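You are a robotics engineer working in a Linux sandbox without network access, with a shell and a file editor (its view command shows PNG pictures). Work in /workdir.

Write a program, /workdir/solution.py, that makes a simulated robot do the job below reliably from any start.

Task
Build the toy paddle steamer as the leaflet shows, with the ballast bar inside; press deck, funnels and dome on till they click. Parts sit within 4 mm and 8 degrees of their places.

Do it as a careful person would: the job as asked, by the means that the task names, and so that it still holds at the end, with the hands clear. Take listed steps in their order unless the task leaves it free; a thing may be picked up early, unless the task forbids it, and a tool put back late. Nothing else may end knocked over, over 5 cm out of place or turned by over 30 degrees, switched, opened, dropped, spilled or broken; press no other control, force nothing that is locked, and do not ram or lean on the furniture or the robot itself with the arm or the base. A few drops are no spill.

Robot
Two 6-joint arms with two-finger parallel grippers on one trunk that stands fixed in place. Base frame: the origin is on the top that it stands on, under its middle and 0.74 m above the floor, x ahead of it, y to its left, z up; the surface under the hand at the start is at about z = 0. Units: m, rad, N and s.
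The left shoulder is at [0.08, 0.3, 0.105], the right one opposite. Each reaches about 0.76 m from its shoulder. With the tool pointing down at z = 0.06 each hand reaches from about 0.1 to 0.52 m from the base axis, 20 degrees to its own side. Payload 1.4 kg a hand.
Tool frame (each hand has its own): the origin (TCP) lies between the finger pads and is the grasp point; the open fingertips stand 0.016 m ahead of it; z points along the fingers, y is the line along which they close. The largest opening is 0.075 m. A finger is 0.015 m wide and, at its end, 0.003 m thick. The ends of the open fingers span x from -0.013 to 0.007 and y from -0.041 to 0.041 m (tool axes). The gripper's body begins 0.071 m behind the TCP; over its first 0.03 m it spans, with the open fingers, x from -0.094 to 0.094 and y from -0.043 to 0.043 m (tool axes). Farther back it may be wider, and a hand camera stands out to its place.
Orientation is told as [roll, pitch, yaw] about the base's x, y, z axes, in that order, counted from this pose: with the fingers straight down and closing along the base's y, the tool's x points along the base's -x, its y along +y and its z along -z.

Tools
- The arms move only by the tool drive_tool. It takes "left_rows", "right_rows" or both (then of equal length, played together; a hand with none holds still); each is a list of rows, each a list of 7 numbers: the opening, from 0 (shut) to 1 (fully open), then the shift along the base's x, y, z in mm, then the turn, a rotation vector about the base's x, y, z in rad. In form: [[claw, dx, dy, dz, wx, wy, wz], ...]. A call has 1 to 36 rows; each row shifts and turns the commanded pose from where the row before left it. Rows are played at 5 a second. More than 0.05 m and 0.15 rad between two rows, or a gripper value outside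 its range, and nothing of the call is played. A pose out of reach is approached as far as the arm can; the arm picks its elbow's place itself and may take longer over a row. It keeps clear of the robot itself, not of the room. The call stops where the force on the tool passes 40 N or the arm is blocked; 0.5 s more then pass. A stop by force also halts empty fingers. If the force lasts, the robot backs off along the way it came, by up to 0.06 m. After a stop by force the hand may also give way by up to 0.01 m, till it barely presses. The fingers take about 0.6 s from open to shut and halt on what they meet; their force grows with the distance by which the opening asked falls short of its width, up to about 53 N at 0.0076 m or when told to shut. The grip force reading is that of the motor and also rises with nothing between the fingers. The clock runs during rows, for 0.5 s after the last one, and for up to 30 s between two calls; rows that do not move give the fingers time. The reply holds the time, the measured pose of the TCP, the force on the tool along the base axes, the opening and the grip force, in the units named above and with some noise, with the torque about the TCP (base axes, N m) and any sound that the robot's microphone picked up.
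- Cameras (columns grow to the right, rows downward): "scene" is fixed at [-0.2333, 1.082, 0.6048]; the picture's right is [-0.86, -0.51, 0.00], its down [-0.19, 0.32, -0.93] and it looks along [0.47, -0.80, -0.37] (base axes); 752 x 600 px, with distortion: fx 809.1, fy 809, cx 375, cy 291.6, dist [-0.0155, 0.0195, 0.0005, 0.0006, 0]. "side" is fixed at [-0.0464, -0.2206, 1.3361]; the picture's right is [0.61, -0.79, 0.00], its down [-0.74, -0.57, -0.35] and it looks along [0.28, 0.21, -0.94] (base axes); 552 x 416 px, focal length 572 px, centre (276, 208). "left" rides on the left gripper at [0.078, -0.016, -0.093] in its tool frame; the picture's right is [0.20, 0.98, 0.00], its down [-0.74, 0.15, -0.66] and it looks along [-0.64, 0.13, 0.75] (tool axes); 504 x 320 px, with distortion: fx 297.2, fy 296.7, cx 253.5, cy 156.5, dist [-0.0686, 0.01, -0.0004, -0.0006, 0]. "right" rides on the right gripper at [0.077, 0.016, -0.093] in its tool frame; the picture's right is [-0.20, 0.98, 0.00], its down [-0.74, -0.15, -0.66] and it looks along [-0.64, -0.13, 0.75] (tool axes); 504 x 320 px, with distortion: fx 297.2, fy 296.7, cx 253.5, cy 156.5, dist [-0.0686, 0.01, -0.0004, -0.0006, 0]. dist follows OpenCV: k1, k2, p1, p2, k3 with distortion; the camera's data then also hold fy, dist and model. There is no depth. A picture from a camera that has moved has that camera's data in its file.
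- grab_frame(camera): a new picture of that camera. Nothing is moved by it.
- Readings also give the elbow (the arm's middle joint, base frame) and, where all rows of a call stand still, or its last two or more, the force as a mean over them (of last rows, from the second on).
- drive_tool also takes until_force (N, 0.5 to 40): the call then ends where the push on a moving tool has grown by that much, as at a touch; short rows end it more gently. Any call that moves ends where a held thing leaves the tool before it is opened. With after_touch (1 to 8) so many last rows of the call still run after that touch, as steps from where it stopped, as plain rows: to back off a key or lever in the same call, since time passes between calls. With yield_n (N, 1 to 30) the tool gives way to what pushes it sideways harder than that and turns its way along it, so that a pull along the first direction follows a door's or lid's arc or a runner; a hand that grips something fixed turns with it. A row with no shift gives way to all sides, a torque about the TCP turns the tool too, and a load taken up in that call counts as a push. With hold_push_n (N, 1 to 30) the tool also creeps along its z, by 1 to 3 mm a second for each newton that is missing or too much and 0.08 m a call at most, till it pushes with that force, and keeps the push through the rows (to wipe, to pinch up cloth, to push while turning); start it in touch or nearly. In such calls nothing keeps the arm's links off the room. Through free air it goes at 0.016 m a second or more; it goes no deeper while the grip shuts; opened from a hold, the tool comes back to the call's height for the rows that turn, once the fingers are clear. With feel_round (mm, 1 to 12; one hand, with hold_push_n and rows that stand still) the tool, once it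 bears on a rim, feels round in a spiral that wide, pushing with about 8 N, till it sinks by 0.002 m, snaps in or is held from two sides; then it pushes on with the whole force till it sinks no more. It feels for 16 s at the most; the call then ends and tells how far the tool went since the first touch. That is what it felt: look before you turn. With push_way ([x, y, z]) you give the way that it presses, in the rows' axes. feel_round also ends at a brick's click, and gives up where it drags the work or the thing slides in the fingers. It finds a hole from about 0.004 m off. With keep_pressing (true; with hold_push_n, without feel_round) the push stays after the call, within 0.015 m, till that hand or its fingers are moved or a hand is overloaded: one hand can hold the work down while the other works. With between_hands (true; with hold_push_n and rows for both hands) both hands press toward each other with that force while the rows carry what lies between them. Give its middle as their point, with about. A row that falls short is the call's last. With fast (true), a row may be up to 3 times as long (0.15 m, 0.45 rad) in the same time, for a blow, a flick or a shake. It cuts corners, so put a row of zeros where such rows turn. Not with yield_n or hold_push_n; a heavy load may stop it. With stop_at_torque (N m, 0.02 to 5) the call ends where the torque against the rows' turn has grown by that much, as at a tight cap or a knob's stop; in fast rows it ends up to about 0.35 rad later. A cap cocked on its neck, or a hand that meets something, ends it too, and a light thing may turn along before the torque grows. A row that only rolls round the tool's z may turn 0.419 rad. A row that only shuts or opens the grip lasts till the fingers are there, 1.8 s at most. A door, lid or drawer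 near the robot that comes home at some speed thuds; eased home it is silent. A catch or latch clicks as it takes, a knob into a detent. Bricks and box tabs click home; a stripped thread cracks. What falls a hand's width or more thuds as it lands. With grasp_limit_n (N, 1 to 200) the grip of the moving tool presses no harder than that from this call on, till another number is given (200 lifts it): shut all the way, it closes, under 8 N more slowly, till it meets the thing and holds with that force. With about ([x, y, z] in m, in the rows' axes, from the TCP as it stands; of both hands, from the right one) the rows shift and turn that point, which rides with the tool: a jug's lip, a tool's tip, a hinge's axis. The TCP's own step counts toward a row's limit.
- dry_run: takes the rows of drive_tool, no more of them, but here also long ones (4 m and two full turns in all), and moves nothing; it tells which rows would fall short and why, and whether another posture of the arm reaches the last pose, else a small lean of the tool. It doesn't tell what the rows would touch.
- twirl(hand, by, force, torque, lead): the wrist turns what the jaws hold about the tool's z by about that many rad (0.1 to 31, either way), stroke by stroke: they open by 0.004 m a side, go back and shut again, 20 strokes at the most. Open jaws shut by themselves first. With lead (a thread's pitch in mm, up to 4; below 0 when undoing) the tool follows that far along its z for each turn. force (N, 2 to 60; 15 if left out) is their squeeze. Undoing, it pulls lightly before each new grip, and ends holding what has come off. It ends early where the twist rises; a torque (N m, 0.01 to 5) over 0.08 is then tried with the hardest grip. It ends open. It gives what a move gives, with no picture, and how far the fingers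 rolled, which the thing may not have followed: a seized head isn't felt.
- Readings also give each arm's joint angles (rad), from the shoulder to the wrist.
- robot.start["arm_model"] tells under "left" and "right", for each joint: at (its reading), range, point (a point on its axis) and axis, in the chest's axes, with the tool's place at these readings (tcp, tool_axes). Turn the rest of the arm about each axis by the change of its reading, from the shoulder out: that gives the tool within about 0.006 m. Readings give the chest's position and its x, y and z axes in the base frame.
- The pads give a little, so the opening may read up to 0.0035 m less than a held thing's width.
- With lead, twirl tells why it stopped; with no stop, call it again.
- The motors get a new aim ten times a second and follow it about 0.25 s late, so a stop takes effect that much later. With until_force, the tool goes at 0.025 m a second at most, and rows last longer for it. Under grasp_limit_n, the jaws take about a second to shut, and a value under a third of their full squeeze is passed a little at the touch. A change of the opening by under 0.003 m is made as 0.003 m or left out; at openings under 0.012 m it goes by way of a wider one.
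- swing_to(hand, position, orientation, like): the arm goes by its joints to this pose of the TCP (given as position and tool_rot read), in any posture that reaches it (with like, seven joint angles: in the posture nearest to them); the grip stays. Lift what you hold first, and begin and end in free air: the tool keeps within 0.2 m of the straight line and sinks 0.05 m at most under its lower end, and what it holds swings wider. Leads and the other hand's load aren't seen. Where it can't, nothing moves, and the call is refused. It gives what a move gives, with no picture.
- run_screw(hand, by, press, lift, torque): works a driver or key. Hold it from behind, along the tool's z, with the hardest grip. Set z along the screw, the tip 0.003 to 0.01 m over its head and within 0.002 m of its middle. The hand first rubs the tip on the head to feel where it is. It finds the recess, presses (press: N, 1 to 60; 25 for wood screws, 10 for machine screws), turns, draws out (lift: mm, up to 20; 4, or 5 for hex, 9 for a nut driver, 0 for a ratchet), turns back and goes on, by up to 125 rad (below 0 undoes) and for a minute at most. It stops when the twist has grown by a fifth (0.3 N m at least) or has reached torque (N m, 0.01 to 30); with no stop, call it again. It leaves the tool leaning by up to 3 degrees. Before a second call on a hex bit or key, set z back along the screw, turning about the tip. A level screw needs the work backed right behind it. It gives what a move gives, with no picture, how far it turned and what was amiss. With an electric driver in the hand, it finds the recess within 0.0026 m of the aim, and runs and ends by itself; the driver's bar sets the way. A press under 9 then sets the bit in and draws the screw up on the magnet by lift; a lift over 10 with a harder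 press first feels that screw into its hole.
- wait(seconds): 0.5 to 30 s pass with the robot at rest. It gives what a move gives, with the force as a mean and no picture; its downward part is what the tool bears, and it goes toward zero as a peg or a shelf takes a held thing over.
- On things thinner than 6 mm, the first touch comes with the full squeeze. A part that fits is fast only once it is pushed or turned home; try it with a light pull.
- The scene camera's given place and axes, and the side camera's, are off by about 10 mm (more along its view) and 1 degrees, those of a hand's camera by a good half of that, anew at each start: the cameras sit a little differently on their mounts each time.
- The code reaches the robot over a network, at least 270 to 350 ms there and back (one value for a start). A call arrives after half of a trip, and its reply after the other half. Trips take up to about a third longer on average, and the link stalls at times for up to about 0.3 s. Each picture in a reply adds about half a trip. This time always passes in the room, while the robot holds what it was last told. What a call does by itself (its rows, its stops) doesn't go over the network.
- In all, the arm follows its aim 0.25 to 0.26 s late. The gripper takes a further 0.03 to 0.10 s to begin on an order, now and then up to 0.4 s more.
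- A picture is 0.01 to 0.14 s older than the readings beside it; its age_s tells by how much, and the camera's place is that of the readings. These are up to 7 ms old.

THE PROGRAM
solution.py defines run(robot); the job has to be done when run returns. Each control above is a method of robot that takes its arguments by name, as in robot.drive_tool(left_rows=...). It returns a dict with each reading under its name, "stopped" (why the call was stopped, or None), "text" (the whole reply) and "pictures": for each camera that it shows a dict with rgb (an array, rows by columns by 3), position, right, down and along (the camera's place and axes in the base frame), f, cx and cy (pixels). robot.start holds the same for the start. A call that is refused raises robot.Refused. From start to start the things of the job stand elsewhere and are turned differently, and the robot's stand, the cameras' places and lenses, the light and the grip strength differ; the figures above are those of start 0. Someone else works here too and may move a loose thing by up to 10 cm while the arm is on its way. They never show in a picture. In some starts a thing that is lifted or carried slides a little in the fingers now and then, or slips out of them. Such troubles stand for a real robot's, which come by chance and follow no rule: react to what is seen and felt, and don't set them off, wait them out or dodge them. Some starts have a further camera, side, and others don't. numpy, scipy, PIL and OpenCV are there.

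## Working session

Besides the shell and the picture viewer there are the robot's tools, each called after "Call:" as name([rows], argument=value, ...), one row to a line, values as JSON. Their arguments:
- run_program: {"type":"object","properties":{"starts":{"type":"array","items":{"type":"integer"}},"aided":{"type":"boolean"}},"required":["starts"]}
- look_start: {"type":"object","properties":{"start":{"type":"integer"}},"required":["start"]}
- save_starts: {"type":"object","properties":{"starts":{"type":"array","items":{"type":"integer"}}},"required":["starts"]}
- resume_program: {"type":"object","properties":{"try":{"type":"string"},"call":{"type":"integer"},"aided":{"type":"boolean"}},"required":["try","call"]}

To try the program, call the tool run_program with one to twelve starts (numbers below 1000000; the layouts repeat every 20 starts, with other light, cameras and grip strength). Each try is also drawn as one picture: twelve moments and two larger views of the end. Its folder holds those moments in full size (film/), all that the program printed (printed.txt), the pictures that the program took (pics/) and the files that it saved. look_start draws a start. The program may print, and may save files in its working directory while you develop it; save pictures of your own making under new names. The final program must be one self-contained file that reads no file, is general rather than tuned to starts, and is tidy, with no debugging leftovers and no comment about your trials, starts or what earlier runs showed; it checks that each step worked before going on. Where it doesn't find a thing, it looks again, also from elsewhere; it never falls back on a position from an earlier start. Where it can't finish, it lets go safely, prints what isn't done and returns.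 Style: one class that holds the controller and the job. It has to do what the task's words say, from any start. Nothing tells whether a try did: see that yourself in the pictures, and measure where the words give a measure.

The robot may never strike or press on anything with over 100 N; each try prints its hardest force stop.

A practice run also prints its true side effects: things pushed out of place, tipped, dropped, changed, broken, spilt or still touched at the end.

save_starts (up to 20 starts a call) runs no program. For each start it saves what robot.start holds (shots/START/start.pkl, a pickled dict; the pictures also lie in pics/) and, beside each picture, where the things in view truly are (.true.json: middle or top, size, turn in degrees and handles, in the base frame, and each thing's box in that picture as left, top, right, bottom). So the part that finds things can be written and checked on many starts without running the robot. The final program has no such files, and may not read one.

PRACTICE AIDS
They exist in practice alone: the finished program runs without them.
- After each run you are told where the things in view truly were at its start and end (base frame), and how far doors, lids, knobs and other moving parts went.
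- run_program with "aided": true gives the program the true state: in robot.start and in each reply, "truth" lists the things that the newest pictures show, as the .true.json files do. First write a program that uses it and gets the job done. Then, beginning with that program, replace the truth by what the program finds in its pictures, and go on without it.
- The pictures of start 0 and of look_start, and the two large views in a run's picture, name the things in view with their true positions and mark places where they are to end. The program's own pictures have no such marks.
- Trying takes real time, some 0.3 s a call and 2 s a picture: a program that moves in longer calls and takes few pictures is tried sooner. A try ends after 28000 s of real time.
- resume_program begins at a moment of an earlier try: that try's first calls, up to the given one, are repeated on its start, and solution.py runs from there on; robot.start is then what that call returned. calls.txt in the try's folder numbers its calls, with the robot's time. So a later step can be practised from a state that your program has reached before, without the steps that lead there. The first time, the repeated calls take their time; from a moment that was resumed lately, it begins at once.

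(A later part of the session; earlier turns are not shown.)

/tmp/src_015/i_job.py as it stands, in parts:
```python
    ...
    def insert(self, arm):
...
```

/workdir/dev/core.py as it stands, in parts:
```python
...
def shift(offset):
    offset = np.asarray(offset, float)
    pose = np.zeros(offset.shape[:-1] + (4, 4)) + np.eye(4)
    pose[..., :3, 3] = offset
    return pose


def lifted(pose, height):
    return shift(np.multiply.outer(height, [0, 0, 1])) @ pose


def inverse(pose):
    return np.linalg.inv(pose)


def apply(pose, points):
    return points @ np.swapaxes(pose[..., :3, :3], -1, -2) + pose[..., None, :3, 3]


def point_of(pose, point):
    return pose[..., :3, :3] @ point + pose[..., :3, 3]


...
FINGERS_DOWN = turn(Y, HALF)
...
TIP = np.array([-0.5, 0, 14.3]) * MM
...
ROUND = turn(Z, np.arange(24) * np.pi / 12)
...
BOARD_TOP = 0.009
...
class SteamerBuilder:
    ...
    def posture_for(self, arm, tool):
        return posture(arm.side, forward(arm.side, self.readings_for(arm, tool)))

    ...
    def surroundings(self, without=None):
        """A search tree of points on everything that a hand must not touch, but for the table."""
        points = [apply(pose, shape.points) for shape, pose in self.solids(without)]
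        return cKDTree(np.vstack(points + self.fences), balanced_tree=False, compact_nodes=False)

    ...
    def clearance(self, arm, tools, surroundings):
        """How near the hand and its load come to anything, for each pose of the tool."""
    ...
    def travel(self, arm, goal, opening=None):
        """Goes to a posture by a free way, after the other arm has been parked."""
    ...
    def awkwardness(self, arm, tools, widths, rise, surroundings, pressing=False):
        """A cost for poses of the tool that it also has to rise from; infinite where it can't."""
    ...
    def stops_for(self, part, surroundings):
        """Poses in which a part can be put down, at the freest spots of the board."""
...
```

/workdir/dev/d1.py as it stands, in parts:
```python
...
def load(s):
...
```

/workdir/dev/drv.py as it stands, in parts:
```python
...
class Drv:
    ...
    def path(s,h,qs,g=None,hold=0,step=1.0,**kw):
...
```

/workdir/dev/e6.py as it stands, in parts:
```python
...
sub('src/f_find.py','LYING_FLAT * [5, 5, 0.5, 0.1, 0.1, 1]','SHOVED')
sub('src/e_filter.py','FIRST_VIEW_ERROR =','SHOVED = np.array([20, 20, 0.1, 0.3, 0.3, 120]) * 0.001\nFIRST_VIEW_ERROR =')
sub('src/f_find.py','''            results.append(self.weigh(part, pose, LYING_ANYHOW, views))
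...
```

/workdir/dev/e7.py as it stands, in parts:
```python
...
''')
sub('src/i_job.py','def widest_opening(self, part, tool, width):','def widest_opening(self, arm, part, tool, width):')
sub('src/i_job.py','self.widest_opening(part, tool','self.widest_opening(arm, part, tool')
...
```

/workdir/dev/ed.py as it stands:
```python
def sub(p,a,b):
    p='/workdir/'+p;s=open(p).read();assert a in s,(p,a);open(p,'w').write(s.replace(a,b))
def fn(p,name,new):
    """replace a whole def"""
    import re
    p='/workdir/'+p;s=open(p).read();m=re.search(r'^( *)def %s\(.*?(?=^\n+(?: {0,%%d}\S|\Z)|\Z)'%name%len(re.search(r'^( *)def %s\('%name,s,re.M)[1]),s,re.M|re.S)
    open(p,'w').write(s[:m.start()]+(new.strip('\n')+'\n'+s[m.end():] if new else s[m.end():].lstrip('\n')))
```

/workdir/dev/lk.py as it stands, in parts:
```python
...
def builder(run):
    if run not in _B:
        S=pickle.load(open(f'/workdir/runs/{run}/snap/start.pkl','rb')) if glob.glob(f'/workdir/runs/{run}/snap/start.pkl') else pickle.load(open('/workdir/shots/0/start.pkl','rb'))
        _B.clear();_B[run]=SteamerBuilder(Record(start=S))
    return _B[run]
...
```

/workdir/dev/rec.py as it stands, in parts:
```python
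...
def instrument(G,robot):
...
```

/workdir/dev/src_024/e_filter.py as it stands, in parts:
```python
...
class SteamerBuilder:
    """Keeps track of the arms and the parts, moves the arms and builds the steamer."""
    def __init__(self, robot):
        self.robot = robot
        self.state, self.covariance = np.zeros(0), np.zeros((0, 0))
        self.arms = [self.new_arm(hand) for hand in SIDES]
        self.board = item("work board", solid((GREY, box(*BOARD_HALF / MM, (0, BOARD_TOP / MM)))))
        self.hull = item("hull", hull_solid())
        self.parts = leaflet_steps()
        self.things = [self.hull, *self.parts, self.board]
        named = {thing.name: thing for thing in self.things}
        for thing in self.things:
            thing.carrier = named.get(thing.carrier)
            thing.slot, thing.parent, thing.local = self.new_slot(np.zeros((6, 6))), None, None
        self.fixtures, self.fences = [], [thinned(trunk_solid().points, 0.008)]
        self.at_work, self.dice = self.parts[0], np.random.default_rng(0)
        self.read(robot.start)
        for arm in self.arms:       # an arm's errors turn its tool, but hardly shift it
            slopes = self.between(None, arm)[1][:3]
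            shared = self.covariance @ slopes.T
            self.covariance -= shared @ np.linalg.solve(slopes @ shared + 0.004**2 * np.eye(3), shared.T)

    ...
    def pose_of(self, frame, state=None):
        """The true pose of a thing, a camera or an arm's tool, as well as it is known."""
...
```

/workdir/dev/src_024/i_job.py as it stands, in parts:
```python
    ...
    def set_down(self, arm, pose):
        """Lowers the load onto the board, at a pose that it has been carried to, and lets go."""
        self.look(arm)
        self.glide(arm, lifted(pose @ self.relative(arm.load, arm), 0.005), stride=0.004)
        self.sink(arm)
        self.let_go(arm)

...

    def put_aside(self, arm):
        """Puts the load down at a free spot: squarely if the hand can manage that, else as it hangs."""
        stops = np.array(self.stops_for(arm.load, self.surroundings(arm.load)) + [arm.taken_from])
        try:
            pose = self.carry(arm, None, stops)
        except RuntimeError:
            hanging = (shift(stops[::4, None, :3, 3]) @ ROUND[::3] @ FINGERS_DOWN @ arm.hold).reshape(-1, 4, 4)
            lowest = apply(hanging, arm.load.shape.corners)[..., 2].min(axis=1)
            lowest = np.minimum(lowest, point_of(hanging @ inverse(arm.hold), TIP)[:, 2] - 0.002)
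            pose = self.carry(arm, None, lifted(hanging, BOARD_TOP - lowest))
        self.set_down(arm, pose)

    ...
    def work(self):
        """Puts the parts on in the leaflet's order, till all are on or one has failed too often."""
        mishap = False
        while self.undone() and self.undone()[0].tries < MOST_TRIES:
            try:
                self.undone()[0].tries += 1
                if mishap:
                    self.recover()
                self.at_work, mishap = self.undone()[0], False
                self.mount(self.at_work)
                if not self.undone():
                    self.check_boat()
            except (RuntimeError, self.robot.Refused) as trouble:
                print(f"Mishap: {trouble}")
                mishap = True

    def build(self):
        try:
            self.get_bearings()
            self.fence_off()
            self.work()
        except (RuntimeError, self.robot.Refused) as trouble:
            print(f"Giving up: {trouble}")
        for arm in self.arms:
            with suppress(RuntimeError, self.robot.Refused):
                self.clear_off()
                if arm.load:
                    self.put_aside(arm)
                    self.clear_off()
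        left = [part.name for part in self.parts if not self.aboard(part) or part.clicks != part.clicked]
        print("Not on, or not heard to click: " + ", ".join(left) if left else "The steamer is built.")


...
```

```bash
cd /workdir/dev; sed -n 130,200p ../runs/024_start86/log.txt | grep -v "^  *look.*[0-9]$" | sed 's/  */ /g' | cut -c1-230
```

```text
 look left deck #147 
 recognise deck #149 0.89:182t@332,278 0.62:48t@327,289 0.41:-52t@305,273 0.38:-67t@307,276
 examine deck #149x4 True [332.4 276.7 38.4] y112 t0 truth [332. 279. 40.] y112 t0 est-true [ 0.4 -2.3 -1.6]
 plan deck #150 left cost 0.42 w8 tilt 20 stop None
 > pick_up deck #150 t=360
 glide left #153 miss [ 0.5 -1.9 0.7 0.4 -5.4 -4.5] F[-6.6 1.3 -1.4] w35.4
 glide left #154 miss [ 4.6 1.7 7.5 21.6 -27.1 -3.4] F[ 0.1 -1.6 4.2] w35.4
 line_up left 0.001 #158x3 miss [ 0.6 -0.7 -0.6 21.5 12.5 -0.3]
 set_opening left 0 #159 F[-2. 0.4 -0.1] w7.0 g50
 glide left #160 miss [-1.5 1.4 -0.7 6.3 15.6 2.3] F[-0.4 0.1 -4.4] w7.0
 > carry left hull #160 t=382
 > edge_in left #162 t=393
 EXC edge_in left RuntimeError('the deck has shifted in the fingers')
> recover #163 t=393
 > clear_off #163 t=393
 set_opening left 0 #164 F[-2. 2.8 -1. ] w7.0 g49
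 > check_boat #166 t=402
> mount deck #174 t=423
 > carry left hull #174 t=423
 EXC carry left hull RuntimeError('the deck cannot be put down the way it is held')
> recover #174 t=423
 > clear_off #174 t=423
 set_opening left 0 #175 F[3.2 0.4 3.8] w7.0 g49
 > check_boat #177 t=430
 > survey #185 t=452
 look right #188 
 > find_parts #197 t=482
 recognise dome #197 0.80:13t@322,-377
 recognise roof #197 0.88:239t@416,-221 0.77:100t@416,-221
 recognise mast #197 0.83:25t@224,-211
 recognise barrel #197 0.70:11@177,64
 recognise lifebuoy #197 0.94:48t@179,-356
 recognise cabin #197 0.38:-14t@110,-236 0.37:-15@434,-319 0.35:-15@404,-308 0.29:-17@227,-234 [3s]
 recognise wheelhouse #197 0.76:66t@441,-401
 recognise rear funnel #197 0.85:67@364,-127 0.84:67@365,-127
 recognise front funnel #197 0.75:25@384,87
 > put_aside left #197 t=482
 > carry left #197 t=482
 !! 198 stopped in row 34 (left hand): the held thing left the tool; the commanded pose is now the measured one ['stopped in row 34 (left hand): the held thing left the tool; the commanded pose is now the measured one']
 EXC drive left RuntimeError('the left arm stopped: stopped in row 34 (left hand): the held thing left the tool; the commanded pose is now the measured one')
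 > carry left #198 t=497
 > fall_in_step left #200 t=506
 > set_down left #201 t=507
 glide left #203 miss [-1.3 -0.5 0.3 -2.9 -0.8 -1.8] F[ 0.7 -2.2 2.7] w0.0
 sink left #221x18 False left 25.3 F[-0.4 0.9 6.7] w0.0
 > let_go left #221 t=540
 set_opening left 0.01 #223 F[-0.5 -0.1 0.4] w10.0 g0
 glide left #224 miss [ 1.6 -1.2 3.8 5. -153.8 -8.4] F[ 0.4 -1.9 -2.3] w10.0
> mount deck #224 t=547
 > locate deck #224 t=547
 recognise deck #228 0.35:-23@265,302 0.23:-45t@229,313 0.30:-47t@246,344 0.19:-49t@256,311
 examine deck #228x4 False unknown [2s]
```

```bash
cd /workdir/dev; awk '/mount rear funnel/{p=1} /mount wheelhouse/{p=0} p' ../runs/024_start87/log.txt | grep -E "plan|foot_error|sink|inspect|enter" | sed 's/  */ /g' | cut -c1-200
```

```text
 plan rear funnel #433 right cost 3.03 w22 tilt 30 stop None
 > enter right 0.0125 #447 t=985
 sink right 0.1204 #461x4 False left 2.6 F[-1.6 -4.2 3.5] w20.5
 foot_error rear funnel #462 [-0.8 0.4 -0.1] turn [ 17.5 -22.5 4.3] truth [343. 74. 119.] y-180 t2 est-true [0.8 0.9 0.3]
 sink right 0.1204 #477x3 False left 3.0 F[-1.7 -5.3 3.8] w20.5
 foot_error rear funnel #478 [-1.3 0.6 0.5] turn [ 45.4 -42.8 7.9] truth [343. 75. 120.] y-180 t4 est-true [ 0.7 0.9 -0.6]
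 sink right 0.1204 #494x3 False left 2.8 F[-1.9 -5.9 4.2] w20.5
 foot_error rear funnel #495 [-0.2 0.4 0.1] turn [ 20.5 -31.5 10.3] truth [343. 74. 119.] y-180 t2 est-true [1.4 0.6 0.4]
 sink right 0.1204 #504x3 False left 2.9 F[-2.2 -4.6 3.8] w20.5
 foot_error rear funnel #505 [-1.3 -0.1 0.1] turn [ 33.6 -20.5 7.3] truth [343. 75. 119.] y-180 t2 est-true [0.9 0.4 0.4]
 sink right 0.1204 #517x2 True left -0.1 F[-0.6 -4.6 2.5] w20.5
 sink right 0.1119 #521x2 False left 1.6 F[-1.8 -6.9 3.4] w20.5
 foot_error rear funnel #522 [-0.5 -0. 3. ] turn [ 36.3 -17.6 4.1] truth [343. 74. 110.] y180 t2 est-true [ 0.8 0.5 -0.2]
 inspect rear funnel right #531x4 None off [-0.4 0.1 0.6] 1 [344.6 73.8 107.8] y-90 t0 truth [343. 73. 108.] y-180 t0 est-true [ 1.6 0.8 -0.2]
 plan front funnel #536 right cost 4.34 w22 tilt 30 stop None [2s]
 > enter right 0.0125 #552 t=1170
 sink right 0.1331 #569x5 False left 4.8 F[-0.6 -6. 2.7] w20.5
 foot_error front funnel #570 [-2. 3.3 1.3] turn [ 21.6 -12.6 -1.6] truth [347. 35. 120.] y150 t1 est-true [-0.7 1.3 0.8]
 sink right 0.1332 #577x3 False left 4.3 F[-0.7 -3.2 2.5] w20.3
 foot_error front funnel #578 [-2.2 1.5 1.2] turn [ 2.6 -10. 2.9] truth [346. 35. 120.] y151 t0 est-true [-0.8 1.6 0.9]
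 sink right 0.1332 #594x4 False left 4.4 F[-1.3 -6.4 1.5] w20.3
 foot_error front funnel #595 [-3.1 3.2 1.3] turn [20.3 -5.5 2.8] truth [347. 36. 120.] y151 t1 est-true [-0.8 1.5 0.8]
 sink right 0.1332 #603x3 False left 3.6 F[-1.5 -4.9 4.2] w20.3
 foot_error front funnel #604 [-0.2 0.5 1.1] turn [ 18.7 -39.6 9.1] truth [344. 34. 120.] y151 t2 est-true [-0.2 1.2 0.4]
 sink right 0.1332 #614x4 False left 3.2 F[-3.2 -5.3 3.6] w20.3
 foot_error front funnel #615 [-1.2 -0.1 0.4] turn [ 41. -39. 7.9] truth [344. 35. 119.] y151 t3 est-true [-1. 1.4 0.5]
 sink right 0.1332 #624x4 False left 3.9 F[-1.7 -4.8 4.2] w20.3
 foot_error front funnel #625 [-3. -0.5 1.6] turn [ 54.1 -30.4 11.4] truth [343. 36. 120.] y151 t3 est-true [-0.2 2. 0.6]
 sink right 0.1332 #636x3 False left 3.8 F[-1.8 -5.3 4.5] w20.3
 foot_error front funnel #637 [0.3 0.4 1.3] turn [ 49.8 -17.4 12.2] truth [345. 33. 120.] y151 t3 est-true [-1.2 1.5 0.5]
 sink right 0.1332 #646x4 False left 2.9 F[-0.8 -4.3 3. ] w20.3
 foot_error front funnel #647 [ 0. -0.5 0.5] turn [ 48.7 -37.4 9.5] truth [344. 34. 119.] y151 t3 est-true [-0.9 1.2 0.6]
 sink right 0.1332 #659x4 False left 4.3 F[-2.2 -4.6 3.6] w20.3
 foot_error front funnel #660 [-1.7 5.8 2.4] turn [ 69.3 -18.8 10.4] truth [350. 35. 121.] y151 t4 est-true [-0.9 1.5 0.4]
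 sink right 0.1331 #677x3 False left 4.5 F[-0.7 -3.9 3. ] w20.3
 foot_error front funnel #678 [2.8 0.7 1.4] turn [28.5 -9.7 2.8] truth [346. 30. 120.] y150 t1 est-true [-1.1 1.8 0.9]
 sink right 0.1332 #688x4 False left 3.1 F[-0.6 -5.1 3. ] w20.3
 foot_error front funnel #689 [-1.1 -0.4 -0.2] turn [27.9 4.3 0.7] truth [344. 34. 119.] y150 t2 est-true [0.1 1.1 0.4]
 sink right 0.1332 #715x3 False left 4.6 F[-0.8 -4.4 3.6] w20.3
 foot_error front funnel #716 [-0.1 3. 1.4] turn [28.6 7.6 6.7] truth [348. 33. 120.] y150 t1 est-true [-0.2 0.9 0.9]
 sink right 0.1332 #732x3 True left -4.1 F[-0.4 -4.2 1.1] w20.3
 sink right 0.1247 #736x3 False left 1.2 F[-2.1 -4.3 3.5] w20.3
 foot_error front funnel #737 [-0.6 0. 2.9] turn [ 44.9 -35.1 14.3] truth [345. 34. 110.] y151 t3 est-true [-0.7 1.3 -0.4]
 inspect front funnel right #746x4 None off [-0.5 -0. 0.6] 3 [345.7 34.1 108. ] y-91 t0 truth [345. 33. 108.] y151 t0 est-true [ 0.7 1.1 -0. ]
```

```bash
cd /workdir/dev; export OMP_NUM_THREADS=1; python - <<'E'
from ed import *
fn('src/i_job.py','carry','''
    def handiest(self, arm, carrier, places):
        """Of places for the load on a carrier or the board, the one that suits the arm best, if any does."""
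        part = arm.load
        places = (places[:, None] @ part.twins).reshape(-1, 4, 4)
        tools = self.pose_of(carrier) @ places @ inverse(arm.hold)
        widths = np.full(len(tools), round(arm.opening, 3))
        low, high = (0, part.mouths[0]) if carrier else (0.002, 0.002)
        costs = self.awkwardness(arm, lifted(tools, low), widths, high, self.surroundings(part),
                                 carrier and part.clicks)
        return places[costs.argmin()] if np.isfinite(costs.min()) else None

    def carry(self, arm, carrier, places):
        """Takes the load to well above the handiest of some places, and gives that place."""
        part, place = arm.load, self.handiest(arm, carrier, places)
        if place is None:
            raise RuntimeError(f"the {part.name} cannot be put down the way it is held")
        heights = (part.mouths[0] if carrier else 0.002) + np.arange(0.016, 0.07, 0.004)
        above = lifted(self.pose_of(carrier) @ place @ inverse(arm.hold), heights)
        room = np.minimum(self.clearance(arm, above, self.surroundings(part)), 0.008)
        self.travel(arm, self.posture_for(arm, above[room.argmax()]))
        arm.carried_as = arm.hold
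        return place
''')
fn('src/i_job.py','put_aside','''
    def put_aside(self, arm):
        """Puts the load down at a free spot: squarely if the hand can manage that, else as it hangs."""
        stops = np.array(self.stops_for(arm.load, self.surroundings(arm.load)) + [arm.taken_from])
        if self.handiest(arm, None, stops) is None:
            tools = (shift(stops[::4, None, :3, 3]) @ ROUND[::3] @ FINGERS_DOWN).reshape(-1, 4, 4)
            lowest = apply(tools @ arm.hold, arm.load.shape.corners)[..., 2].min(axis=1)
            lowest = np.minimum(lowest, point_of(tools, TIP)[:, 2] - 0.002)
            stops = lifted(tools @ arm.hold, BOARD_TOP - lowest)
        self.set_down(arm, self.carry(arm, None, stops))
''')
sub('src/i_job.py','except (RuntimeError, self.robot.Refused) as trouble','except self.troubles as trouble')
sub('src/i_job.py','with suppress(RuntimeError, self.robot.Refused):','with suppress(*self.troubles):')
sub('src/e_filter.py','        self.robot = robot\n','        self.robot, self.troubles = robot, (RuntimeError, ValueError, robot.Refused)\n')
sub('dev/lk.py','Record(start=S)','Record(start=S,Refused=KeyError)')
E
python -c "import numpy as np;print(np.linalg.LinAlgError.__mro__)"
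cat > tail_np.py <<'E'


def run(robot):
    import sys
    sys.path.insert(0, '/workdir/dev')
    import rec
    press = SteamerBuilder.press
    SteamerBuilder.press = lambda b, arm, part: None if arm.load else press(b, arm, part)
    b, go = rec.instrument(globals(), robot)
    go(lambda b: b.build())
E
cd ..; sh dev/mk.sh dev/tail_np.py; python -c "import solution"; cp -r src dev/src_025
```

```text
(<class 'numpy.linalg.LinAlgError'>, <class 'ValueError'>, <class 'Exception'>, <class 'BaseException'>, <class 'object'>)
```

Call:
run_program(starts=[85,91,92,93,95,97,98], aided=true)

```text
start 85: the program ran to its end; ended at 1379 s after 647 calls; force stops 0; side effects: none; picture: runs/025_start85/film.png
truly, at the start (base frame, m): ballast bar middle [0.282, 0.226, 0.017], turned -25.0 degrees; paddle wheel middle [0.27, 0.129, 0.036], turned -90.0 degrees; toy cabin middle [0.225, -0.006, 0.023], turned -73.0 degrees; cabin roof middle [0.465, -0.27, 0.03], turned -90.0 degrees; toy wheelhouse middle [0.414, -0.409, 0.028], turned -169.0 degrees; toy lifebuoy middle [0.256, -0.405, 0.014], turned 149.0 degrees; toy barrel middle [0.293, -0.347, 0.022], turned 74.0 degrees; toy mast middle [0.275, -0.26, 0.049], turned -90.0 degrees; toy deck middle [0.427, 0.205, 0.04], turned -14.0 degrees; toy funnel middle [0.447, -0.185, 0.02], turned -99.0 degrees; toy funnel middle [0.392, -0.271, 0.02], turned -178.0 degrees; wheelhouse dome middle [0.349, -0.403, 0.018], turned -122.0 degrees; yellow t-shirt middle [0.324, 0.464, 0.032], its own corners (two of the hem, then the upper outer ends) [[0.235, 0.456, 0.002], [0.309, 0.469, 0.001], [0.368, 0.366, 0.001], [0.265, 0.54, 0.001]], the middle of its top edge [0.411, 0.441, 0.002],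 22% lying open; toy hull middle [0.345, -0.069, 0.037], turned -90.0 degrees; grey work board middle [0.365, -0.07, 0.02], turned -90.0 degrees; paddle steamer leaflet middle [0.615, -0.07, 0.133], turned -90.0 degrees
truly, at the end (base frame, m): ballast bar middle [0.342, -0.061, 0.023], turned -90.0 degrees; paddle wheel middle [0.341, 0.064, 0.043], turned -89.0 degrees; toy cabin middle [0.342, -0.065, 0.063], turned -90.0 degrees; cabin roof middle [0.342, -0.065, 0.088], turned -90.0 degrees; toy wheelhouse middle [0.342, -0.101, 0.105], turned 0.0 degrees; toy lifebuoy middle [0.342, 0.009, 0.054], turned 75.0 degrees; toy barrel middle [0.342, -0.134, 0.062], turned -180.0 degrees; toy mast middle [0.343, -0.178, 0.087], turned 77.0 degrees; toy deck middle [0.342, -0.061, 0.068], turned -90.0 degrees; toy funnel middle [0.342, -0.027, 0.108], turned -158.0 degrees; toy funnel middle [0.342, -0.067, 0.108], turned -178.0 degrees; wheelhouse dome middle [0.342, -0.101, 0.125], turned 164.0 degrees; yellow t-shirt middle [0.324, 0.464, 0.032], its own corners (two of the hem, then the upper outer ends) [[0.235, 0.456, 0.002], [0.309, 0.469, 0.001], [0.368, 0.366, 0.001], [0.265, 0.54, 0.001]], the middle of its top edge [0.411, 0.441, 0.002], 22% lying open; toy hull middle [0.342, -0.066, 0.037], turned -89.0 degrees
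The steamer is built.
calls 647 real 2441 cpu 107 sim 1378.8 MB 341

start 91: the program ran to its end; ended at 1361 s after 626 calls; force stops 0; side effects: none; picture: runs/025_start91/film.png
truly, at the start (base frame, m): ballast bar middle [0.268, 0.213, 0.017], turned -96.0 degrees; paddle wheel middle [0.22, 0.129, 0.036], turned -90.0 degrees; toy cabin middle [0.158, 0.019, 0.022], turned -120.0 degrees; cabin roof middle [0.415, -0.27, 0.03], turned -90.0 degrees; toy wheelhouse middle [0.461, -0.452, 0.019], turned -163.0 degrees; toy lifebuoy middle [0.15, -0.416, 0.01], turned 22.0 degrees; toy barrel middle [0.394, -0.443, 0.013], turned 153.0 degrees; toy mast middle [0.225, -0.26, 0.049], turned -90.0 degrees; toy deck middle [0.422, 0.244, 0.04], turned 105.0 degrees; toy funnel middle [0.37, -0.14, 0.02], turned 121.0 degrees; toy funnel middle [0.383, -0.097, 0.02], turned 153.0 degrees; wheelhouse dome middle [0.236, -0.408, 0.018], turned -26.0 degrees; yellow t-shirt middle [0.274, 0.464, 0.032], its own corners (two of the hem, then the upper outer ends) [[0.185, 0.456, 0.002], [0.259, 0.469, 0.001], [0.318, 0.366, 0.001], [0.215, 0.54, 0.001]], the middle of its top edge [0.361, 0.441, 0.002], 22% lying open; toy hull middle [0.295, -0.069, 0.037], turned -90.0 degrees; grey work board middle [0.315, -0.07, 0.02], turned -90.0 degrees; paddle steamer leaflet middle [0.565, -0.07, 0.133], turned -90.0 degrees
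truly, at the end (base frame, m): ballast bar middle [0.293, -0.057, 0.023], turned -91.0 degrees; paddle wheel middle [0.294, 0.067, 0.043], turned -90.0 degrees; toy cabin middle [0.293, -0.063, 0.063], turned -90.0 degrees; cabin roof middle [0.293, -0.062, 0.088], turned -91.0 degrees; toy wheelhouse middle [0.293, -0.098, 0.105], turned 0.0 degrees; toy lifebuoy middle [0.294, 0.012, 0.054], turned 171.0 degrees; toy barrel middle [0.293, -0.132, 0.062], turned -71.0 degrees; toy mast middle [0.293, -0.176, 0.087], turned -76.0 degrees; toy deck middle [0.293, -0.058, 0.068], turned -90.0 degrees; toy funnel middle [0.293, -0.064, 0.108], turned -90.0 degrees; toy funnel middle [0.293, -0.024, 0.108], turned -156.0 degrees; wheelhouse dome middle [0.293, -0.098, 0.125], turned -25.0 degrees; yellow t-shirt middle [0.274, 0.464, 0.032], its own corners (two of the hem, then the upper outer ends) [[0.185, 0.456, 0.002], [0.259, 0.469, 0.001], [0.318, 0.366, 0.001], [0.215, 0.54, 0.001]], the middle of its top edge [0.361, 0.441, 0.002], 22% lying open; toy hull middle [0.293, -0.063, 0.037], turned -90.0 degrees; grey work board middle [0.315, -0.07, 0.02], turned -90.0 degrees
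The steamer is built.
calls 626 real 2389 cpu 102 sim 1360.5 MB 340

start 92: the program ran to its end; ended at 1746 s after 812 calls; force stops 0; side effects: none; picture: runs/025_start92/film.png
truly, at the start (base frame, m): ballast bar middle [0.235, 0.349, 0.017], turned -70.0 degrees; paddle wheel middle [0.22, 0.229, 0.036], turned -90.0 degrees; toy cabin middle [0.315, 0.3, 0.023], turned -90.0 degrees; cabin roof middle [0.415, -0.17, 0.03], turned -90.0 degrees; toy wheelhouse middle [0.274, -0.306, 0.028], turned -87.0 degrees; toy lifebuoy middle [0.15, -0.223, 0.01], turned 148.0 degrees; toy barrel middle [0.232, -0.031, 0.022], turned -92.0 degrees; toy mast middle [0.225, -0.16, 0.049], turned -90.0 degrees; toy deck middle [0.474, 0.333, 0.039], turned -41.0 degrees; toy funnel middle [0.387, 0.051, 0.02], turned -40.0 degrees; toy funnel middle [0.282, -0.243, 0.02], turned 55.0 degrees; wheelhouse dome middle [0.166, -0.297, 0.018], turned 75.0 degrees; grey work board middle [0.315, 0.03, 0.02], turned -90.0 degrees; yellow t-shirt middle [0.274, 0.564, 0.032], its own corners (two of the hem, then the upper outer ends) [[0.185, 0.556, 0.002], [0.259, 0.569, 0.001], [0.318, 0.466, 0.001], [0.215, 0.64, 0.001]], the middle of its top edge [0.361, 0.541, 0.002], 22% lying open; paddle steamer leaflet middle [0.565, 0.03, 0.133], turned -90.0 degrees; toy hull middle [0.295, 0.031, 0.037], turned -90.0 degrees
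truly, at the end (base frame, m): ballast bar middle [0.293, 0.039, 0.023], turned -90.0 degrees; paddle wheel middle [0.291, 0.163, 0.043], turned -89.0 degrees; toy cabin middle [0.293, 0.033, 0.063], turned -90.0 degrees; cabin roof middle [0.293, 0.034, 0.088], turned -89.0 degrees; toy wheelhouse middle [0.294, -0.002, 0.105], turned 1.0 degrees; toy lifebuoy middle [0.292, 0.108, 0.054], turned -29.0 degrees; toy barrel middle [0.294, -0.035, 0.062], turned -92.0 degrees; toy mast middle [0.294, -0.079, 0.087], turned -86.0 degrees; toy deck middle [0.293, 0.039, 0.068], turned -89.0 degrees; toy funnel middle [0.293, 0.073, 0.108], turned 67.0 degrees; toy funnel middle [0.293, 0.033, 0.108], turned -60.0 degrees; wheelhouse dome middle [0.294, -0.002, 0.125], turned 31.0 degrees; yellow t-shirt middle [0.274, 0.564, 0.032], its own corners (two of the hem, then the upper outer ends) [[0.185, 0.556, 0.002], [0.259, 0.569, 0.001], [0.318, 0.466, 0.001], [0.215, 0.64, 0.001]], the middle of its top edge [0.361, 0.541, 0.002], 22% lying open
Mishap: the mast has shifted in the fingers
Mishap: the mast has shifted in the fingers
The steamer is built.
calls 812 real 2974 cpu 129 sim 1745.6 MB 335

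start 93: the program ran to its end; ended at 1607 s after 766 calls; force stops 0; side effects: none; picture: runs/025_start93/film.png
truly, at the start (base frame, m): ballast bar middle [0.263, 0.354, 0.017], turned -90.0 degrees; paddle wheel middle [0.27, 0.279, 0.036], turned -90.0 degrees; toy cabin middle [0.28, 0.437, 0.023], turned 177.0 degrees; cabin roof middle [0.465, -0.12, 0.03], turned -90.0 degrees; toy wheelhouse middle [0.202, -0.256, 0.025], turned 28.0 degrees; toy lifebuoy middle [0.321, -0.289, 0.011], turned 172.0 degrees; toy barrel middle [0.462, -0.313, 0.01], turned -174.0 degrees; toy mast middle [0.275, -0.11, 0.049], turned -90.0 degrees; toy deck middle [0.514, 0.403, 0.04], turned 8.0 degrees; toy funnel middle [0.424, 0.031, 0.02], turned 156.0 degrees; toy funnel middle [0.451, 0.139, 0.02], turned 157.0 degrees; wheelhouse dome middle [0.521, -0.224, 0.016], turned -81.0 degrees; grey work board middle [0.365, 0.08, 0.02], turned -90.0 degrees; toy hull middle [0.345, 0.081, 0.037], turned -90.0 degrees; paddle steamer leaflet middle [0.621, 0.07, 0.133], turned -91.0 degrees; yellow t-shirt middle [0.324, 0.614, 0.032], its own corners (two of the hem, then the upper outer ends) [[0.235, 0.606, 0.002], [0.309, 0.619, 0.001], [0.368, 0.516, 0.001], [0.265, 0.69, 0.001]], the middle of its top edge [0.411, 0.591, 0.002], 22% lying open
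truly, at the end (base frame, m): ballast bar middle [0.344, 0.088, 0.023], turned -91.0 degrees; paddle wheel middle [0.343, 0.213, 0.043], turned -90.0 degrees; toy cabin middle [0.344, 0.083, 0.063], turned -90.0 degrees; cabin roof middle [0.344, 0.083, 0.088], turned -91.0 degrees; toy wheelhouse middle [0.343, 0.047, 0.105], turned 89.0 degrees; toy lifebuoy middle [0.344, 0.158, 0.054], turned -98.0 degrees; toy barrel middle [0.344, 0.014, 0.062], turned 104.0 degrees; toy mast middle [0.345, -0.029, 0.087], turned 61.0 degrees; toy deck middle [0.344, 0.088, 0.068], turned -90.0 degrees; toy funnel middle [0.344, 0.122, 0.108], turned -26.0 degrees; toy funnel middle [0.344, 0.082, 0.108], turned 174.0 degrees; wheelhouse dome middle [0.343, 0.047, 0.125], turned -10.0 degrees; yellow t-shirt middle [0.324, 0.614, 0.032], its own corners (two of the hem, then the upper outer ends) [[0.235, 0.606, 0.002], [0.309, 0.619, 0.001], [0.368, 0.516, 0.001], [0.265, 0.69, 0.001]], the middle of its top edge [0.411, 0.591, 0.002], 22% lying open; grey work board middle [0.365, 0.08, 0.02], turned -90.0 degrees; toy hull middle [0.344, 0.083, 0.037], turned -90.0 degrees
Mishap: the barrel is not where it was
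The steamer is built.
calls 766 real 2591 cpu 126 sim 1606.9 MB 338

start 95: the program ran to its end; ended at 2761 s after 1188 calls; force stops 0; side effects: none; picture: runs/025_start95/film.png
truly, at the start (base frame, m): ballast bar middle [0.201, 0.202, 0.014], turned -17.0 degrees; paddle wheel middle [0.27, 0.129, 0.036], turned -90.0 degrees; toy cabin middle [0.33, 0.269, 0.023], turned -32.0 degrees; cabin roof middle [0.465, -0.27, 0.03], turned -90.0 degrees; toy wheelhouse middle [0.531, -0.416, 0.024], turned -121.0 degrees; toy lifebuoy middle [0.371, -0.437, 0.011], turned -166.0 degrees; toy barrel middle [0.2, -0.334, 0.013], turned 82.0 degrees; toy mast middle [0.275, -0.26, 0.049], turned -90.0 degrees; toy deck middle [0.465, 0.165, 0.04], turned -90.0 degrees; toy funnel middle [0.477, -0.149, 0.02], turned 141.0 degrees; toy funnel middle [0.339, -0.25, 0.02], turned -166.0 degrees; wheelhouse dome middle [0.28, -0.445, 0.014], turned -52.0 degrees; yellow t-shirt middle [0.324, 0.464, 0.032], its own corners (two of the hem, then the upper outer ends) [[0.235, 0.456, 0.002], [0.309, 0.469, 0.001], [0.368, 0.366, 0.001], [0.265, 0.54, 0.001]], the middle of its top edge [0.411, 0.441, 0.002], 22% lying open; toy hull middle [0.345, -0.069, 0.037], turned -90.0 degrees; grey work board middle [0.365, -0.07, 0.02], turned -90.0 degrees; paddle steamer leaflet middle [0.615, -0.07, 0.133], turned -90.0 degrees
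truly, at the end (base frame, m): ballast bar middle [0.343, -0.067, 0.023], turned 89.0 degrees; paddle wheel middle [0.343, 0.056, 0.043], turned -91.0 degrees; toy cabin middle [0.344, -0.073, 0.063], turned -91.0 degrees; cabin roof middle [0.343, -0.073, 0.088], turned -91.0 degrees; toy wheelhouse middle [0.343, -0.109, 0.105], turned -1.0 degrees; toy lifebuoy middle [0.344, 0.001, 0.054], turned -46.0 degrees; toy barrel middle [0.342, -0.142, 0.062], turned 172.0 degrees; toy mast middle [0.342, -0.186, 0.087], turned -135.0 degrees; toy deck middle [0.344, -0.068, 0.068], turned -91.0 degrees; toy funnel middle [0.344, -0.034, 0.108], turned 119.0 degrees; toy funnel middle [0.343, -0.074, 0.108], turned 151.0 degrees; wheelhouse dome middle [0.343, -0.109, 0.125], turned 125.0 degrees; yellow t-shirt middle [0.324, 0.464, 0.032], its own corners (two of the hem, then the upper outer ends) [[0.235, 0.456, 0.002], [0.309, 0.469, 0.001], [0.368, 0.366, 0.001], [0.265, 0.54, 0.001]], the middle of its top edge [0.411, 0.441, 0.002], 22% lying open; toy hull middle [0.343, -0.073, 0.037], turned -91.0 degrees
Mishap: the left arm stopped: stopped in row 4 (left hand): the held thing left the tool; the commanded pose is now the measured one
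Mishap: the left arm stopped: stopped in row 12 (left hand): the held thing left the tool; the commanded pose is now the measured one
Mishap: the deck is nowhere to be seen
Mishap: the deck is nowhere to be seen
Mishap: the deck has shifted in the fingers
Mishap: the deck has shifted in the fingers
Mishap: the deck has shifted in the fingers
Mishap: the deck cannot be put down the way it is held
The steamer is built.
calls 1188 real 4525 cpu 252 sim 2760.8 MB 357

start 97: the program ran to its end; ended at 1597 s after 753 calls; force stops 0; side effects: none; picture: runs/025_start97/film.png
truly, at the start (base frame, m): ballast bar middle [0.159, 0.069, 0.016], turned 142.0 degrees; paddle wheel middle [0.22, 0.179, 0.036], turned -90.0 degrees; toy cabin middle [0.289, 0.314, 0.023], turned -117.0 degrees; cabin roof middle [0.415, -0.22, 0.03], turned -90.0 degrees; toy wheelhouse middle [0.27, -0.361, 0.028], turned -146.0 degrees; toy lifebuoy middle [0.172, -0.353, 0.014], turned -128.0 degrees; toy barrel middle [0.373, -0.377, 0.022], turned -20.0 degrees; toy mast middle [0.225, -0.21, 0.049], turned -90.0 degrees; toy deck middle [0.415, 0.215, 0.04], turned -90.0 degrees; toy funnel middle [0.495, -0.275, 0.011], turned -165.0 degrees; toy funnel middle [0.276, -0.294, 0.02], turned -151.0 degrees; wheelhouse dome middle [0.415, -0.33, 0.018], turned -90.0 degrees; yellow t-shirt middle [0.274, 0.514, 0.032], its own corners (two of the hem, then the upper outer ends) [[0.185, 0.506, 0.002], [0.259, 0.519, 0.001], [0.318, 0.416, 0.001], [0.215, 0.59, 0.001]], the middle of its top edge [0.361, 0.491, 0.002], 22% lying open; toy hull middle [0.295, -0.019, 0.037], turned -90.0 degrees; brown work board middle [0.502, -0.14, -0.087], turned -90.0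 degrees; grey work board middle [0.315, -0.02, 0.02], turned -90.0 degrees
truly, at the end (base frame, m): ballast bar middle [0.29, -0.01, 0.023], turned 89.0 degrees; paddle wheel middle [0.288, 0.115, 0.043], turned -89.0 degrees; toy cabin middle [0.29, -0.015, 0.063], turned -90.0 degrees; cabin roof middle [0.29, -0.015, 0.088], turned -90.0 degrees; toy wheelhouse middle [0.29, -0.051, 0.105], turned 0.0 degrees; toy lifebuoy middle [0.29, 0.06, 0.054], turned 113.0 degrees; toy barrel middle [0.291, -0.083, 0.062], turned 174.0 degrees; toy mast middle [0.291, -0.127, 0.087], turned 105.0 degrees; toy deck middle [0.29, -0.009, 0.068], turned -90.0 degrees; toy funnel middle [0.29, 0.025, 0.108], turned -168.0 degrees; toy funnel middle [0.29, -0.015, 0.108], turned -179.0 degrees; wheelhouse dome middle [0.29, -0.051, 0.125], turned 2.0 degrees; yellow t-shirt middle [0.274, 0.514, 0.032], its own corners (two of the hem, then the upper outer ends) [[0.185, 0.506, 0.002], [0.259, 0.519, 0.001], [0.318, 0.416, 0.001], [0.215, 0.59, 0.001]], the middle of its top edge [0.361, 0.491, 0.002], 22% lying open
Mishap: the rear funnel is not where it was
The steamer is built.
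calls 753 real 2792 cpu 127 sim 1596.4 MB 342

start 98: the program ran to its end; ended at 1579 s after 766 calls; force stops 0; side effects: none; picture: runs/025_start98/film.png
truly, at the start (base frame, m): ballast bar middle [0.22, 0.323, 0.017], turned -111.0 degrees; paddle wheel middle [0.27, 0.229, 0.036], turned -90.0 degrees; toy cabin middle [0.234, 0.095, 0.023], turned 31.0 degrees; cabin roof middle [0.465, -0.17, 0.03], turned -90.0 degrees; toy wheelhouse middle [0.23, -0.195, 0.028], turned -74.0 degrees; toy lifebuoy middle [0.412, -0.271, 0.014], turned -166.0 degrees; toy barrel middle [0.441, -0.364, 0.01], turned 4.0 degrees; toy mast middle [0.275, -0.16, 0.049], turned -90.0 degrees; toy deck middle [0.511, 0.338, 0.04], turned -144.0 degrees; toy funnel middle [0.471, -0.013, 0.02], turned -143.0 degrees; toy funnel middle [0.487, -0.267, 0.02], turned 129.0 degrees; wheelhouse dome middle [0.304, -0.277, 0.018], turned -177.0 degrees; grey work board middle [0.365, 0.03, 0.02], turned -90.0 degrees; yellow t-shirt middle [0.324, 0.564, 0.032], its own corners (two of the hem, then the upper outer ends) [[0.235, 0.556, 0.002], [0.309, 0.569, 0.001], [0.368, 0.466, 0.001], [0.265, 0.64, 0.001]], the middle of its top edge [0.411, 0.541, 0.002], 22% lying open; toy hull middle [0.345, 0.031, 0.037], turned -90.0 degrees; paddle steamer leaflet middle [0.615, 0.03, 0.133], turned -90.0 degrees
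truly, at the end (base frame, m): ballast bar middle [0.342, 0.036, 0.023], turned 89.0 degrees; paddle wheel middle [0.342, 0.161, 0.043], turned -90.0 degrees; toy cabin middle [0.342, 0.031, 0.063], turned -90.0 degrees; cabin roof middle [0.343, 0.031, 0.088], turned -90.0 degrees; toy wheelhouse middle [0.343, -0.006, 0.105], turned 0.0 degrees; toy lifebuoy middle [0.343, 0.105, 0.054], turned 89.0 degrees; toy barrel middle [0.342, -0.038, 0.062], turned 32.0 degrees; toy mast middle [0.341, -0.082, 0.087], turned -16.0 degrees; toy deck middle [0.342, 0.036, 0.068], turned -90.0 degrees; toy funnel middle [0.342, 0.03, 0.108], turned -147.0 degrees; toy funnel middle [0.343, 0.07, 0.108], turned -138.0 degrees; wheelhouse dome middle [0.343, -0.006, 0.125], turned -176.0 degrees; yellow t-shirt middle [0.324, 0.564, 0.032], its own corners (two of the hem, then the upper outer ends) [[0.235, 0.556, 0.002], [0.309, 0.569, 0.001], [0.368, 0.466, 0.001], [0.265, 0.64, 0.001]], the middle of its top edge [0.411, 0.541, 0.002], 22% lying open
The steamer is built.
calls 766 real 2735 cpu 121 sim 1578.6 MB 335
```

```bash
cd /workdir/dev; awk '/mount deck/{p=1} /mount lifebuoy/{p=0} p' ../runs/025_start95/log.txt | grep -E "mount|examine|plan |EXC|inspect|recognise deck|inhand|put_aside|let_go|set_open" | sed 's/  */ /g;s/hull:[^|]* \(!*deck\)/\1/' | cut -c1-200
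```

```text
> mount deck #147 t=353
 recognise deck #151 0.90:197@465,165 0.53:7@465,166 0.37:-34@441,161 0.42:-44@442,179
 examine deck #151x4 True [464.9 165.4 39.6] y-90 t0 truth [465. 165. 40.] y-90 t0 est-true [-0.1 0.4 -0.4]
 plan deck #152 left cost 1.22 w8 tilt 20 stop None
 set_opening left 0 #163 F[-1. 0.5 1.9] w7.0 g52
 EXC drive left RuntimeError('the left arm stopped: stopped in row 4 (left hand): the held thing left the tool; the commanded pose is now the measured one')
 set_opening left 0 #166 F[-0.9 -0.9 0.9] w0.0 g40
> mount deck #181 t=436
 recognise deck #185 0.91:213@474,154 0.67:89@473,179 0.47:-20t@450,158 0.39:-32@445,193
 examine deck #185x4 True [474. 153.5 39.6] y-89 t0 truth [474. 154. 40.] y-89 t0 est-true [-0. -0.5 -0.4]
 plan deck #186 left cost 1.23 w8 tilt 20 stop None
 set_opening left 0 #195 F[ 0.5 -0.4 1.2] w7.0 g52
 EXC drive left RuntimeError('the left arm stopped: stopped in row 12 (left hand): the held thing left the tool; the commanded pose is now the measured one')
 set_opening left 0 #198 F[-1. 0.5 -0.5] w0.0 g38
 recognise deck #235 0.40:-21@335,567 0.40:-21@321,572 0.38:-26@456,-29 0.35:-27@348,446 [4s]
> mount deck #235 t=574
 recognise deck #239 0.28:-43@347,-84 0.26:-49@348,-69 0.16:-52@405,-45 0.19:-57@351,-27
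 examine deck #239x4 False unknown [2s]
 recognise deck #262 0.53:5@315,545 0.53:4@314,545 0.38:-13t@380,371 0.40:-18@315,409 [12s]
 recognise deck #266 0.40:-24@306,572 0.31:-37@292,537 0.31:-37@292,537 0.34:-39@335,525
 examine deck #266x4 False unknown [2s]
 recognise deck #270 0.38:-30@312,542 0.41:-35@305,560 0.29:-35@321,562 0.28:-40@336,553
 examine deck #270x4 False unknown [2s]
 recognise deck #274 0.39:-20t@355,378 0.38:-22t@355,378 0.36:-24@393,408 0.37:-27t@372,343
 examine deck #274x4 False unknown [2s]
 recognise deck #278 0.39:-19@325,388 0.39:-21@299,394 0.35:-27@338,436 0.34:-29@338,436
 examine deck #278x4 False unknown [2s]
 EXC locate deck RuntimeError('the deck is nowhere to be seen')
> mount deck #291 t=747
 recognise deck #313 0.52:2@315,548 0.51:1@313,548 0.47:-6@225,549 0.40:-13t@374,376 [11s]
 recognise deck #317 0.40:-23@308,577 0.36:-36@337,529 0.33:-38@291,543 0.33:-42@320,551
 examine deck #317x4 False unknown [2s]
 recognise deck #321 0.38:-24@310,563 0.36:-30@296,563 0.37:-33@311,543 0.29:-35@311,519
 examine deck #321x4 False unknown [2s]
 recognise deck #325 0.37:-23@221,563 0.41:-24@232,550 0.40:-25@221,550 0.25:-42@233,517
 examine deck #325x4 False unknown [2s]
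 recognise deck #329 0.39:-24t@371,366 0.37:-25t@367,368 0.34:-29t@402,375 0.36:-34@359,371
 examine deck #329x4 False unknown [2s]
 EXC locate deck RuntimeError('the deck is nowhere to be seen')
> mount deck #342 t=896
 recognise deck #364 0.51:1@314,549 0.51:-0@314,549 0.40:-16@439,-9 0.40:-17@444,394 [11s]
 recognise deck #368 0.39:-26@306,578 0.37:-33@324,528 0.35:-37@307,551 0.33:-42@319,552
 examine deck #368x4 False unknown [2s]
 recognise deck #372 0.41:-24@325,547 0.38:-32@300,547 0.38:-43@308,522 0.30:-44@320,570
 examine deck #372x4 False unknown [2s]
 recognise deck #377 0.76:108t@439,-11 0.38:-28@438,-12 0.37:-30@432,-10 0.37:-73@459,-14
 examine deck #377x5 True [464.3 -11.9 25. ] y88 t117 truth [464. -11. 26.] y-92 t118 est-true [ 0.3 -0.9 -1. ]
 plan deck #378 right cost 17.48 w10 tilt 12 stop (array([393.4, 152. , 38. ]), np.float64(0.0))
 plan deck #378 right cost 17.48 w10 tilt 12 stop (array([393.4, 152. , 38. ]), np.float64(0.0)) [2s]
 set_opening right 0 #388 F[5.7 3.5 3.3] w6.7 g52
 look right #391 deck:0.89/8/312 | inhand [-0.4 0.5 -2.4] [-149.4 -12. -39.6] off [-227.5 73.7 -7.8] 2968
 > let_go right #394 t=1038
 set_opening right 0.0167 #396 F[1. 0.7 0. ] w16.5 g0
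> mount deck #397 t=1047
 recognise deck #401 0.94:213@388,152 0.61:50@389,151
 examine deck #401x4 True [419.2 153.2 38. ] y-90 t90 truth [418. 153. 38.] y-90 t90 est-true [1.2 0.2 0. ]
 plan deck #403x2 left cost 6.45 w8 tilt 0 stop (array([269.3, 238.5, 38. ]), np.float64(0.0))
 set_opening left 0 #412 F[ 1.8 -1.5 0. ] w6.7 g52
 look left #415 deck:0.92/2/406 | inhand [-0.2 -0. 0.3] [-16.2 9.2 2.2] off [-278.6 -92.8 -13.1] 2388
 > let_go left #426 t=1110
 set_opening left 0.017 #428 F[ 1.1 -0.8 0.3] w16.8 g0
> mount deck #429 t=1117
 recognise deck #433 0.57:26t@245,238 0.56:23t@262,227 0.51:-1t@278,212 0.37:-26t@242,237
 examine deck #433x4 True [245.3 206.1 25.3] y146 t118 truth [246. 206. 26.] y146 t118 est-true [-0.7 0.1 -0.7] [3s]
 plan deck #434 left cost 6.90 w8 tilt 8 stop (array([269.3, 238.5, 38. ]), np.float64(0.0))
 set_opening left 0 #442 F[1.3 0.2 0.4] w6.7 g52
 look left #445 deck:0.76/3/283 | inhand [-0.1 0. 0.6] [-9.5 17.3 7. ] off [-279.9 -92.4 -13.6] 2415
 > let_go left #453 t=1172
 set_opening left 0.0167 #455 F[-0.6 -0.8 0.3] w16.8 g0
> mount deck #456 t=1179
 recognise deck #460 0.88:205t@266,237 0.56:27t@266,238
 examine deck #460x4 True [252.3 211.3 37.5] y149 t91 truth [252. 212. 38.] y149 t90 est-true [ 0.3 -0.7 -0.5]
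 plan deck #462x2 right cost 2.31 w8 tilt 49 stop None
 set_opening right 0 #472 F[0. 0.2 0.4] w7.0 g52
 look right #476 !deck:0.06/5/327 | inhand [ 0. -0. 0.] [0. 0. 0.] off [-0.8 -2.7 23.2] 18
 EXC edge_in right RuntimeError('the deck has shifted in the fingers')
 set_opening right 0 #478 F[1.1 0.2 2.3] w6.7 g52
> mount deck #499 t=1291
 look right #502 !deck:0.06/6/338 | inhand [0. 0. 0.] [0. 0. 0.] off [ 0.4 -1.9 23.5] 19
 EXC edge_in right RuntimeError('the deck has shifted in the fingers')
 set_opening right 0 #504 F[ 0. -0.1 1.5] w6.7 g52
 > put_aside right #514 t=1341
 look right #518 !deck:0.22/4/351 | inhand [-0. -0. -0.] [-0. -0. -0.] off [-239.4 72.8 10.8] 2747
 > let_go right #521 t=1363
 set_opening right 0.0167 #523 F[-4.2 -6. -2.8] w16.5 g0
> mount deck #524 t=1371
 recognise deck #528 0.29:-36t@475,164 0.36:-40@462,184 0.31:-40@449,178 0.31:-41t@445,186
 examine deck #528x4 False unknown
 recognise deck #551 0.77:139t@477,174 0.69:68t@456,174 0.51:-1@314,547 0.50:-2@314,548 [9s]
 recognise deck #555 0.90:197@477,176 0.59:36t@478,180 0.38:-24@471,168 0.32:-37@468,181
 examine deck #555x4 True [477.1 175.8 39.5] y88 t0 truth [476. 174. 40.] y88 t0 est-true [ 1.1 1.8 -0.5]
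 plan deck #556 left cost 0.39 w8 tilt 20 stop None
 set_opening left 0 #566 F[ 1.2 -1.9 -0.8] w7.0 g52
 look left #570 deck:0.83/3/175 | inhand [ 0.6 -3.2 -0.6] [-169.7 1.9 479.3] off [-1.4 2.3 20.8] 509
 EXC edge_in left RuntimeError('the deck has shifted in the fingers')
 set_opening left 0 #571 F[ 7.9 -4.6 2.4] w7.0 g53
> mount deck #581 t=1527
 EXC carry left hull RuntimeError('the deck cannot be put down the way it is held')
 set_opening left 0 #582 F[1.9 0. 2.5] w7.0 g52
 > put_aside left #603 t=1583
 look left #605 deck:0.85/0/181 cabin:0.97/0/41 | inhand [-0. 0.1 -0. ] [-0.9 4.7 1.5] off [-216.7 78.4 32. ] 2615
 > let_go left #610 t=1609
 set_opening left 0.0167 #612 F[ 0.3 -1.3 -1.3] w16.8 g0
> mount deck #613 t=1616
 recognise deck #617 0.89:198@420,152 0.61:48@420,151 0.47:-23@406,159 0.47:-26@398,161
 examine deck #617x4 True [420.9 152.4 39.6] y59 t0 truth [421. 151. 40.] y59 t0 est-true [-0.1 1.4 -0.4]
 plan deck #618 left cost 1.23 w8 tilt 20 stop None
 set_opening left 0 #627 F[-2.3 1.2 0.5] w7.0 g52
 look left #631 deck:0.83/2/309 | inhand [-0. -0.2 0.1] [ 0.6 -0.4 -4.7] off [-1.6 0.3 24.1] 18
 look left #634 deck:0.85/1/314 funnel:0.69/2/57 | inhand [ 0.1 -0.1 -0.1] [ 0.3 -0.5 -6.8] off [-8.2 61.3 29. ] 31
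 look left #636 deck:0.84/1/300 | inhand [ 0. -0.1 0.1] [-0.9 -1. -3.1] off [ -0. -62.9 27.9] 16
 look left #639 deck:0.70/2/267 | inhand [-0.4 -0.2 0.6] [ 0.1 -2. 0.8] off [ 3.6 0.1 12.6] 127
 look left #654 deck:0.85/2/314 | inhand [ 0.1 -0.1 0.1] [ 0.8 6.4 -1.1] off [ 0.1 -0.4 0.5] 9
 > let_go left #654 t=1703
 set_opening left 0.017 #656 F[ 1. -1.2 -1.3] w17.1 g0
 inspect deck left #660x3 None off [-0.4 0. 0.4] 5 [342.8 -67.4 69.1] y-90 t0 truth [343. -68. 69.] y-90 t0 est-true [-0.2 0.6 0.1]
 inspect deck right #676x3 None off [-0.2 0.3 -0.6] 5 [343. -67.6 68. ] y-90 t0 truth [343. -68. 68.] y-90 t0 est-true [-0. 0.4 0. ]
```

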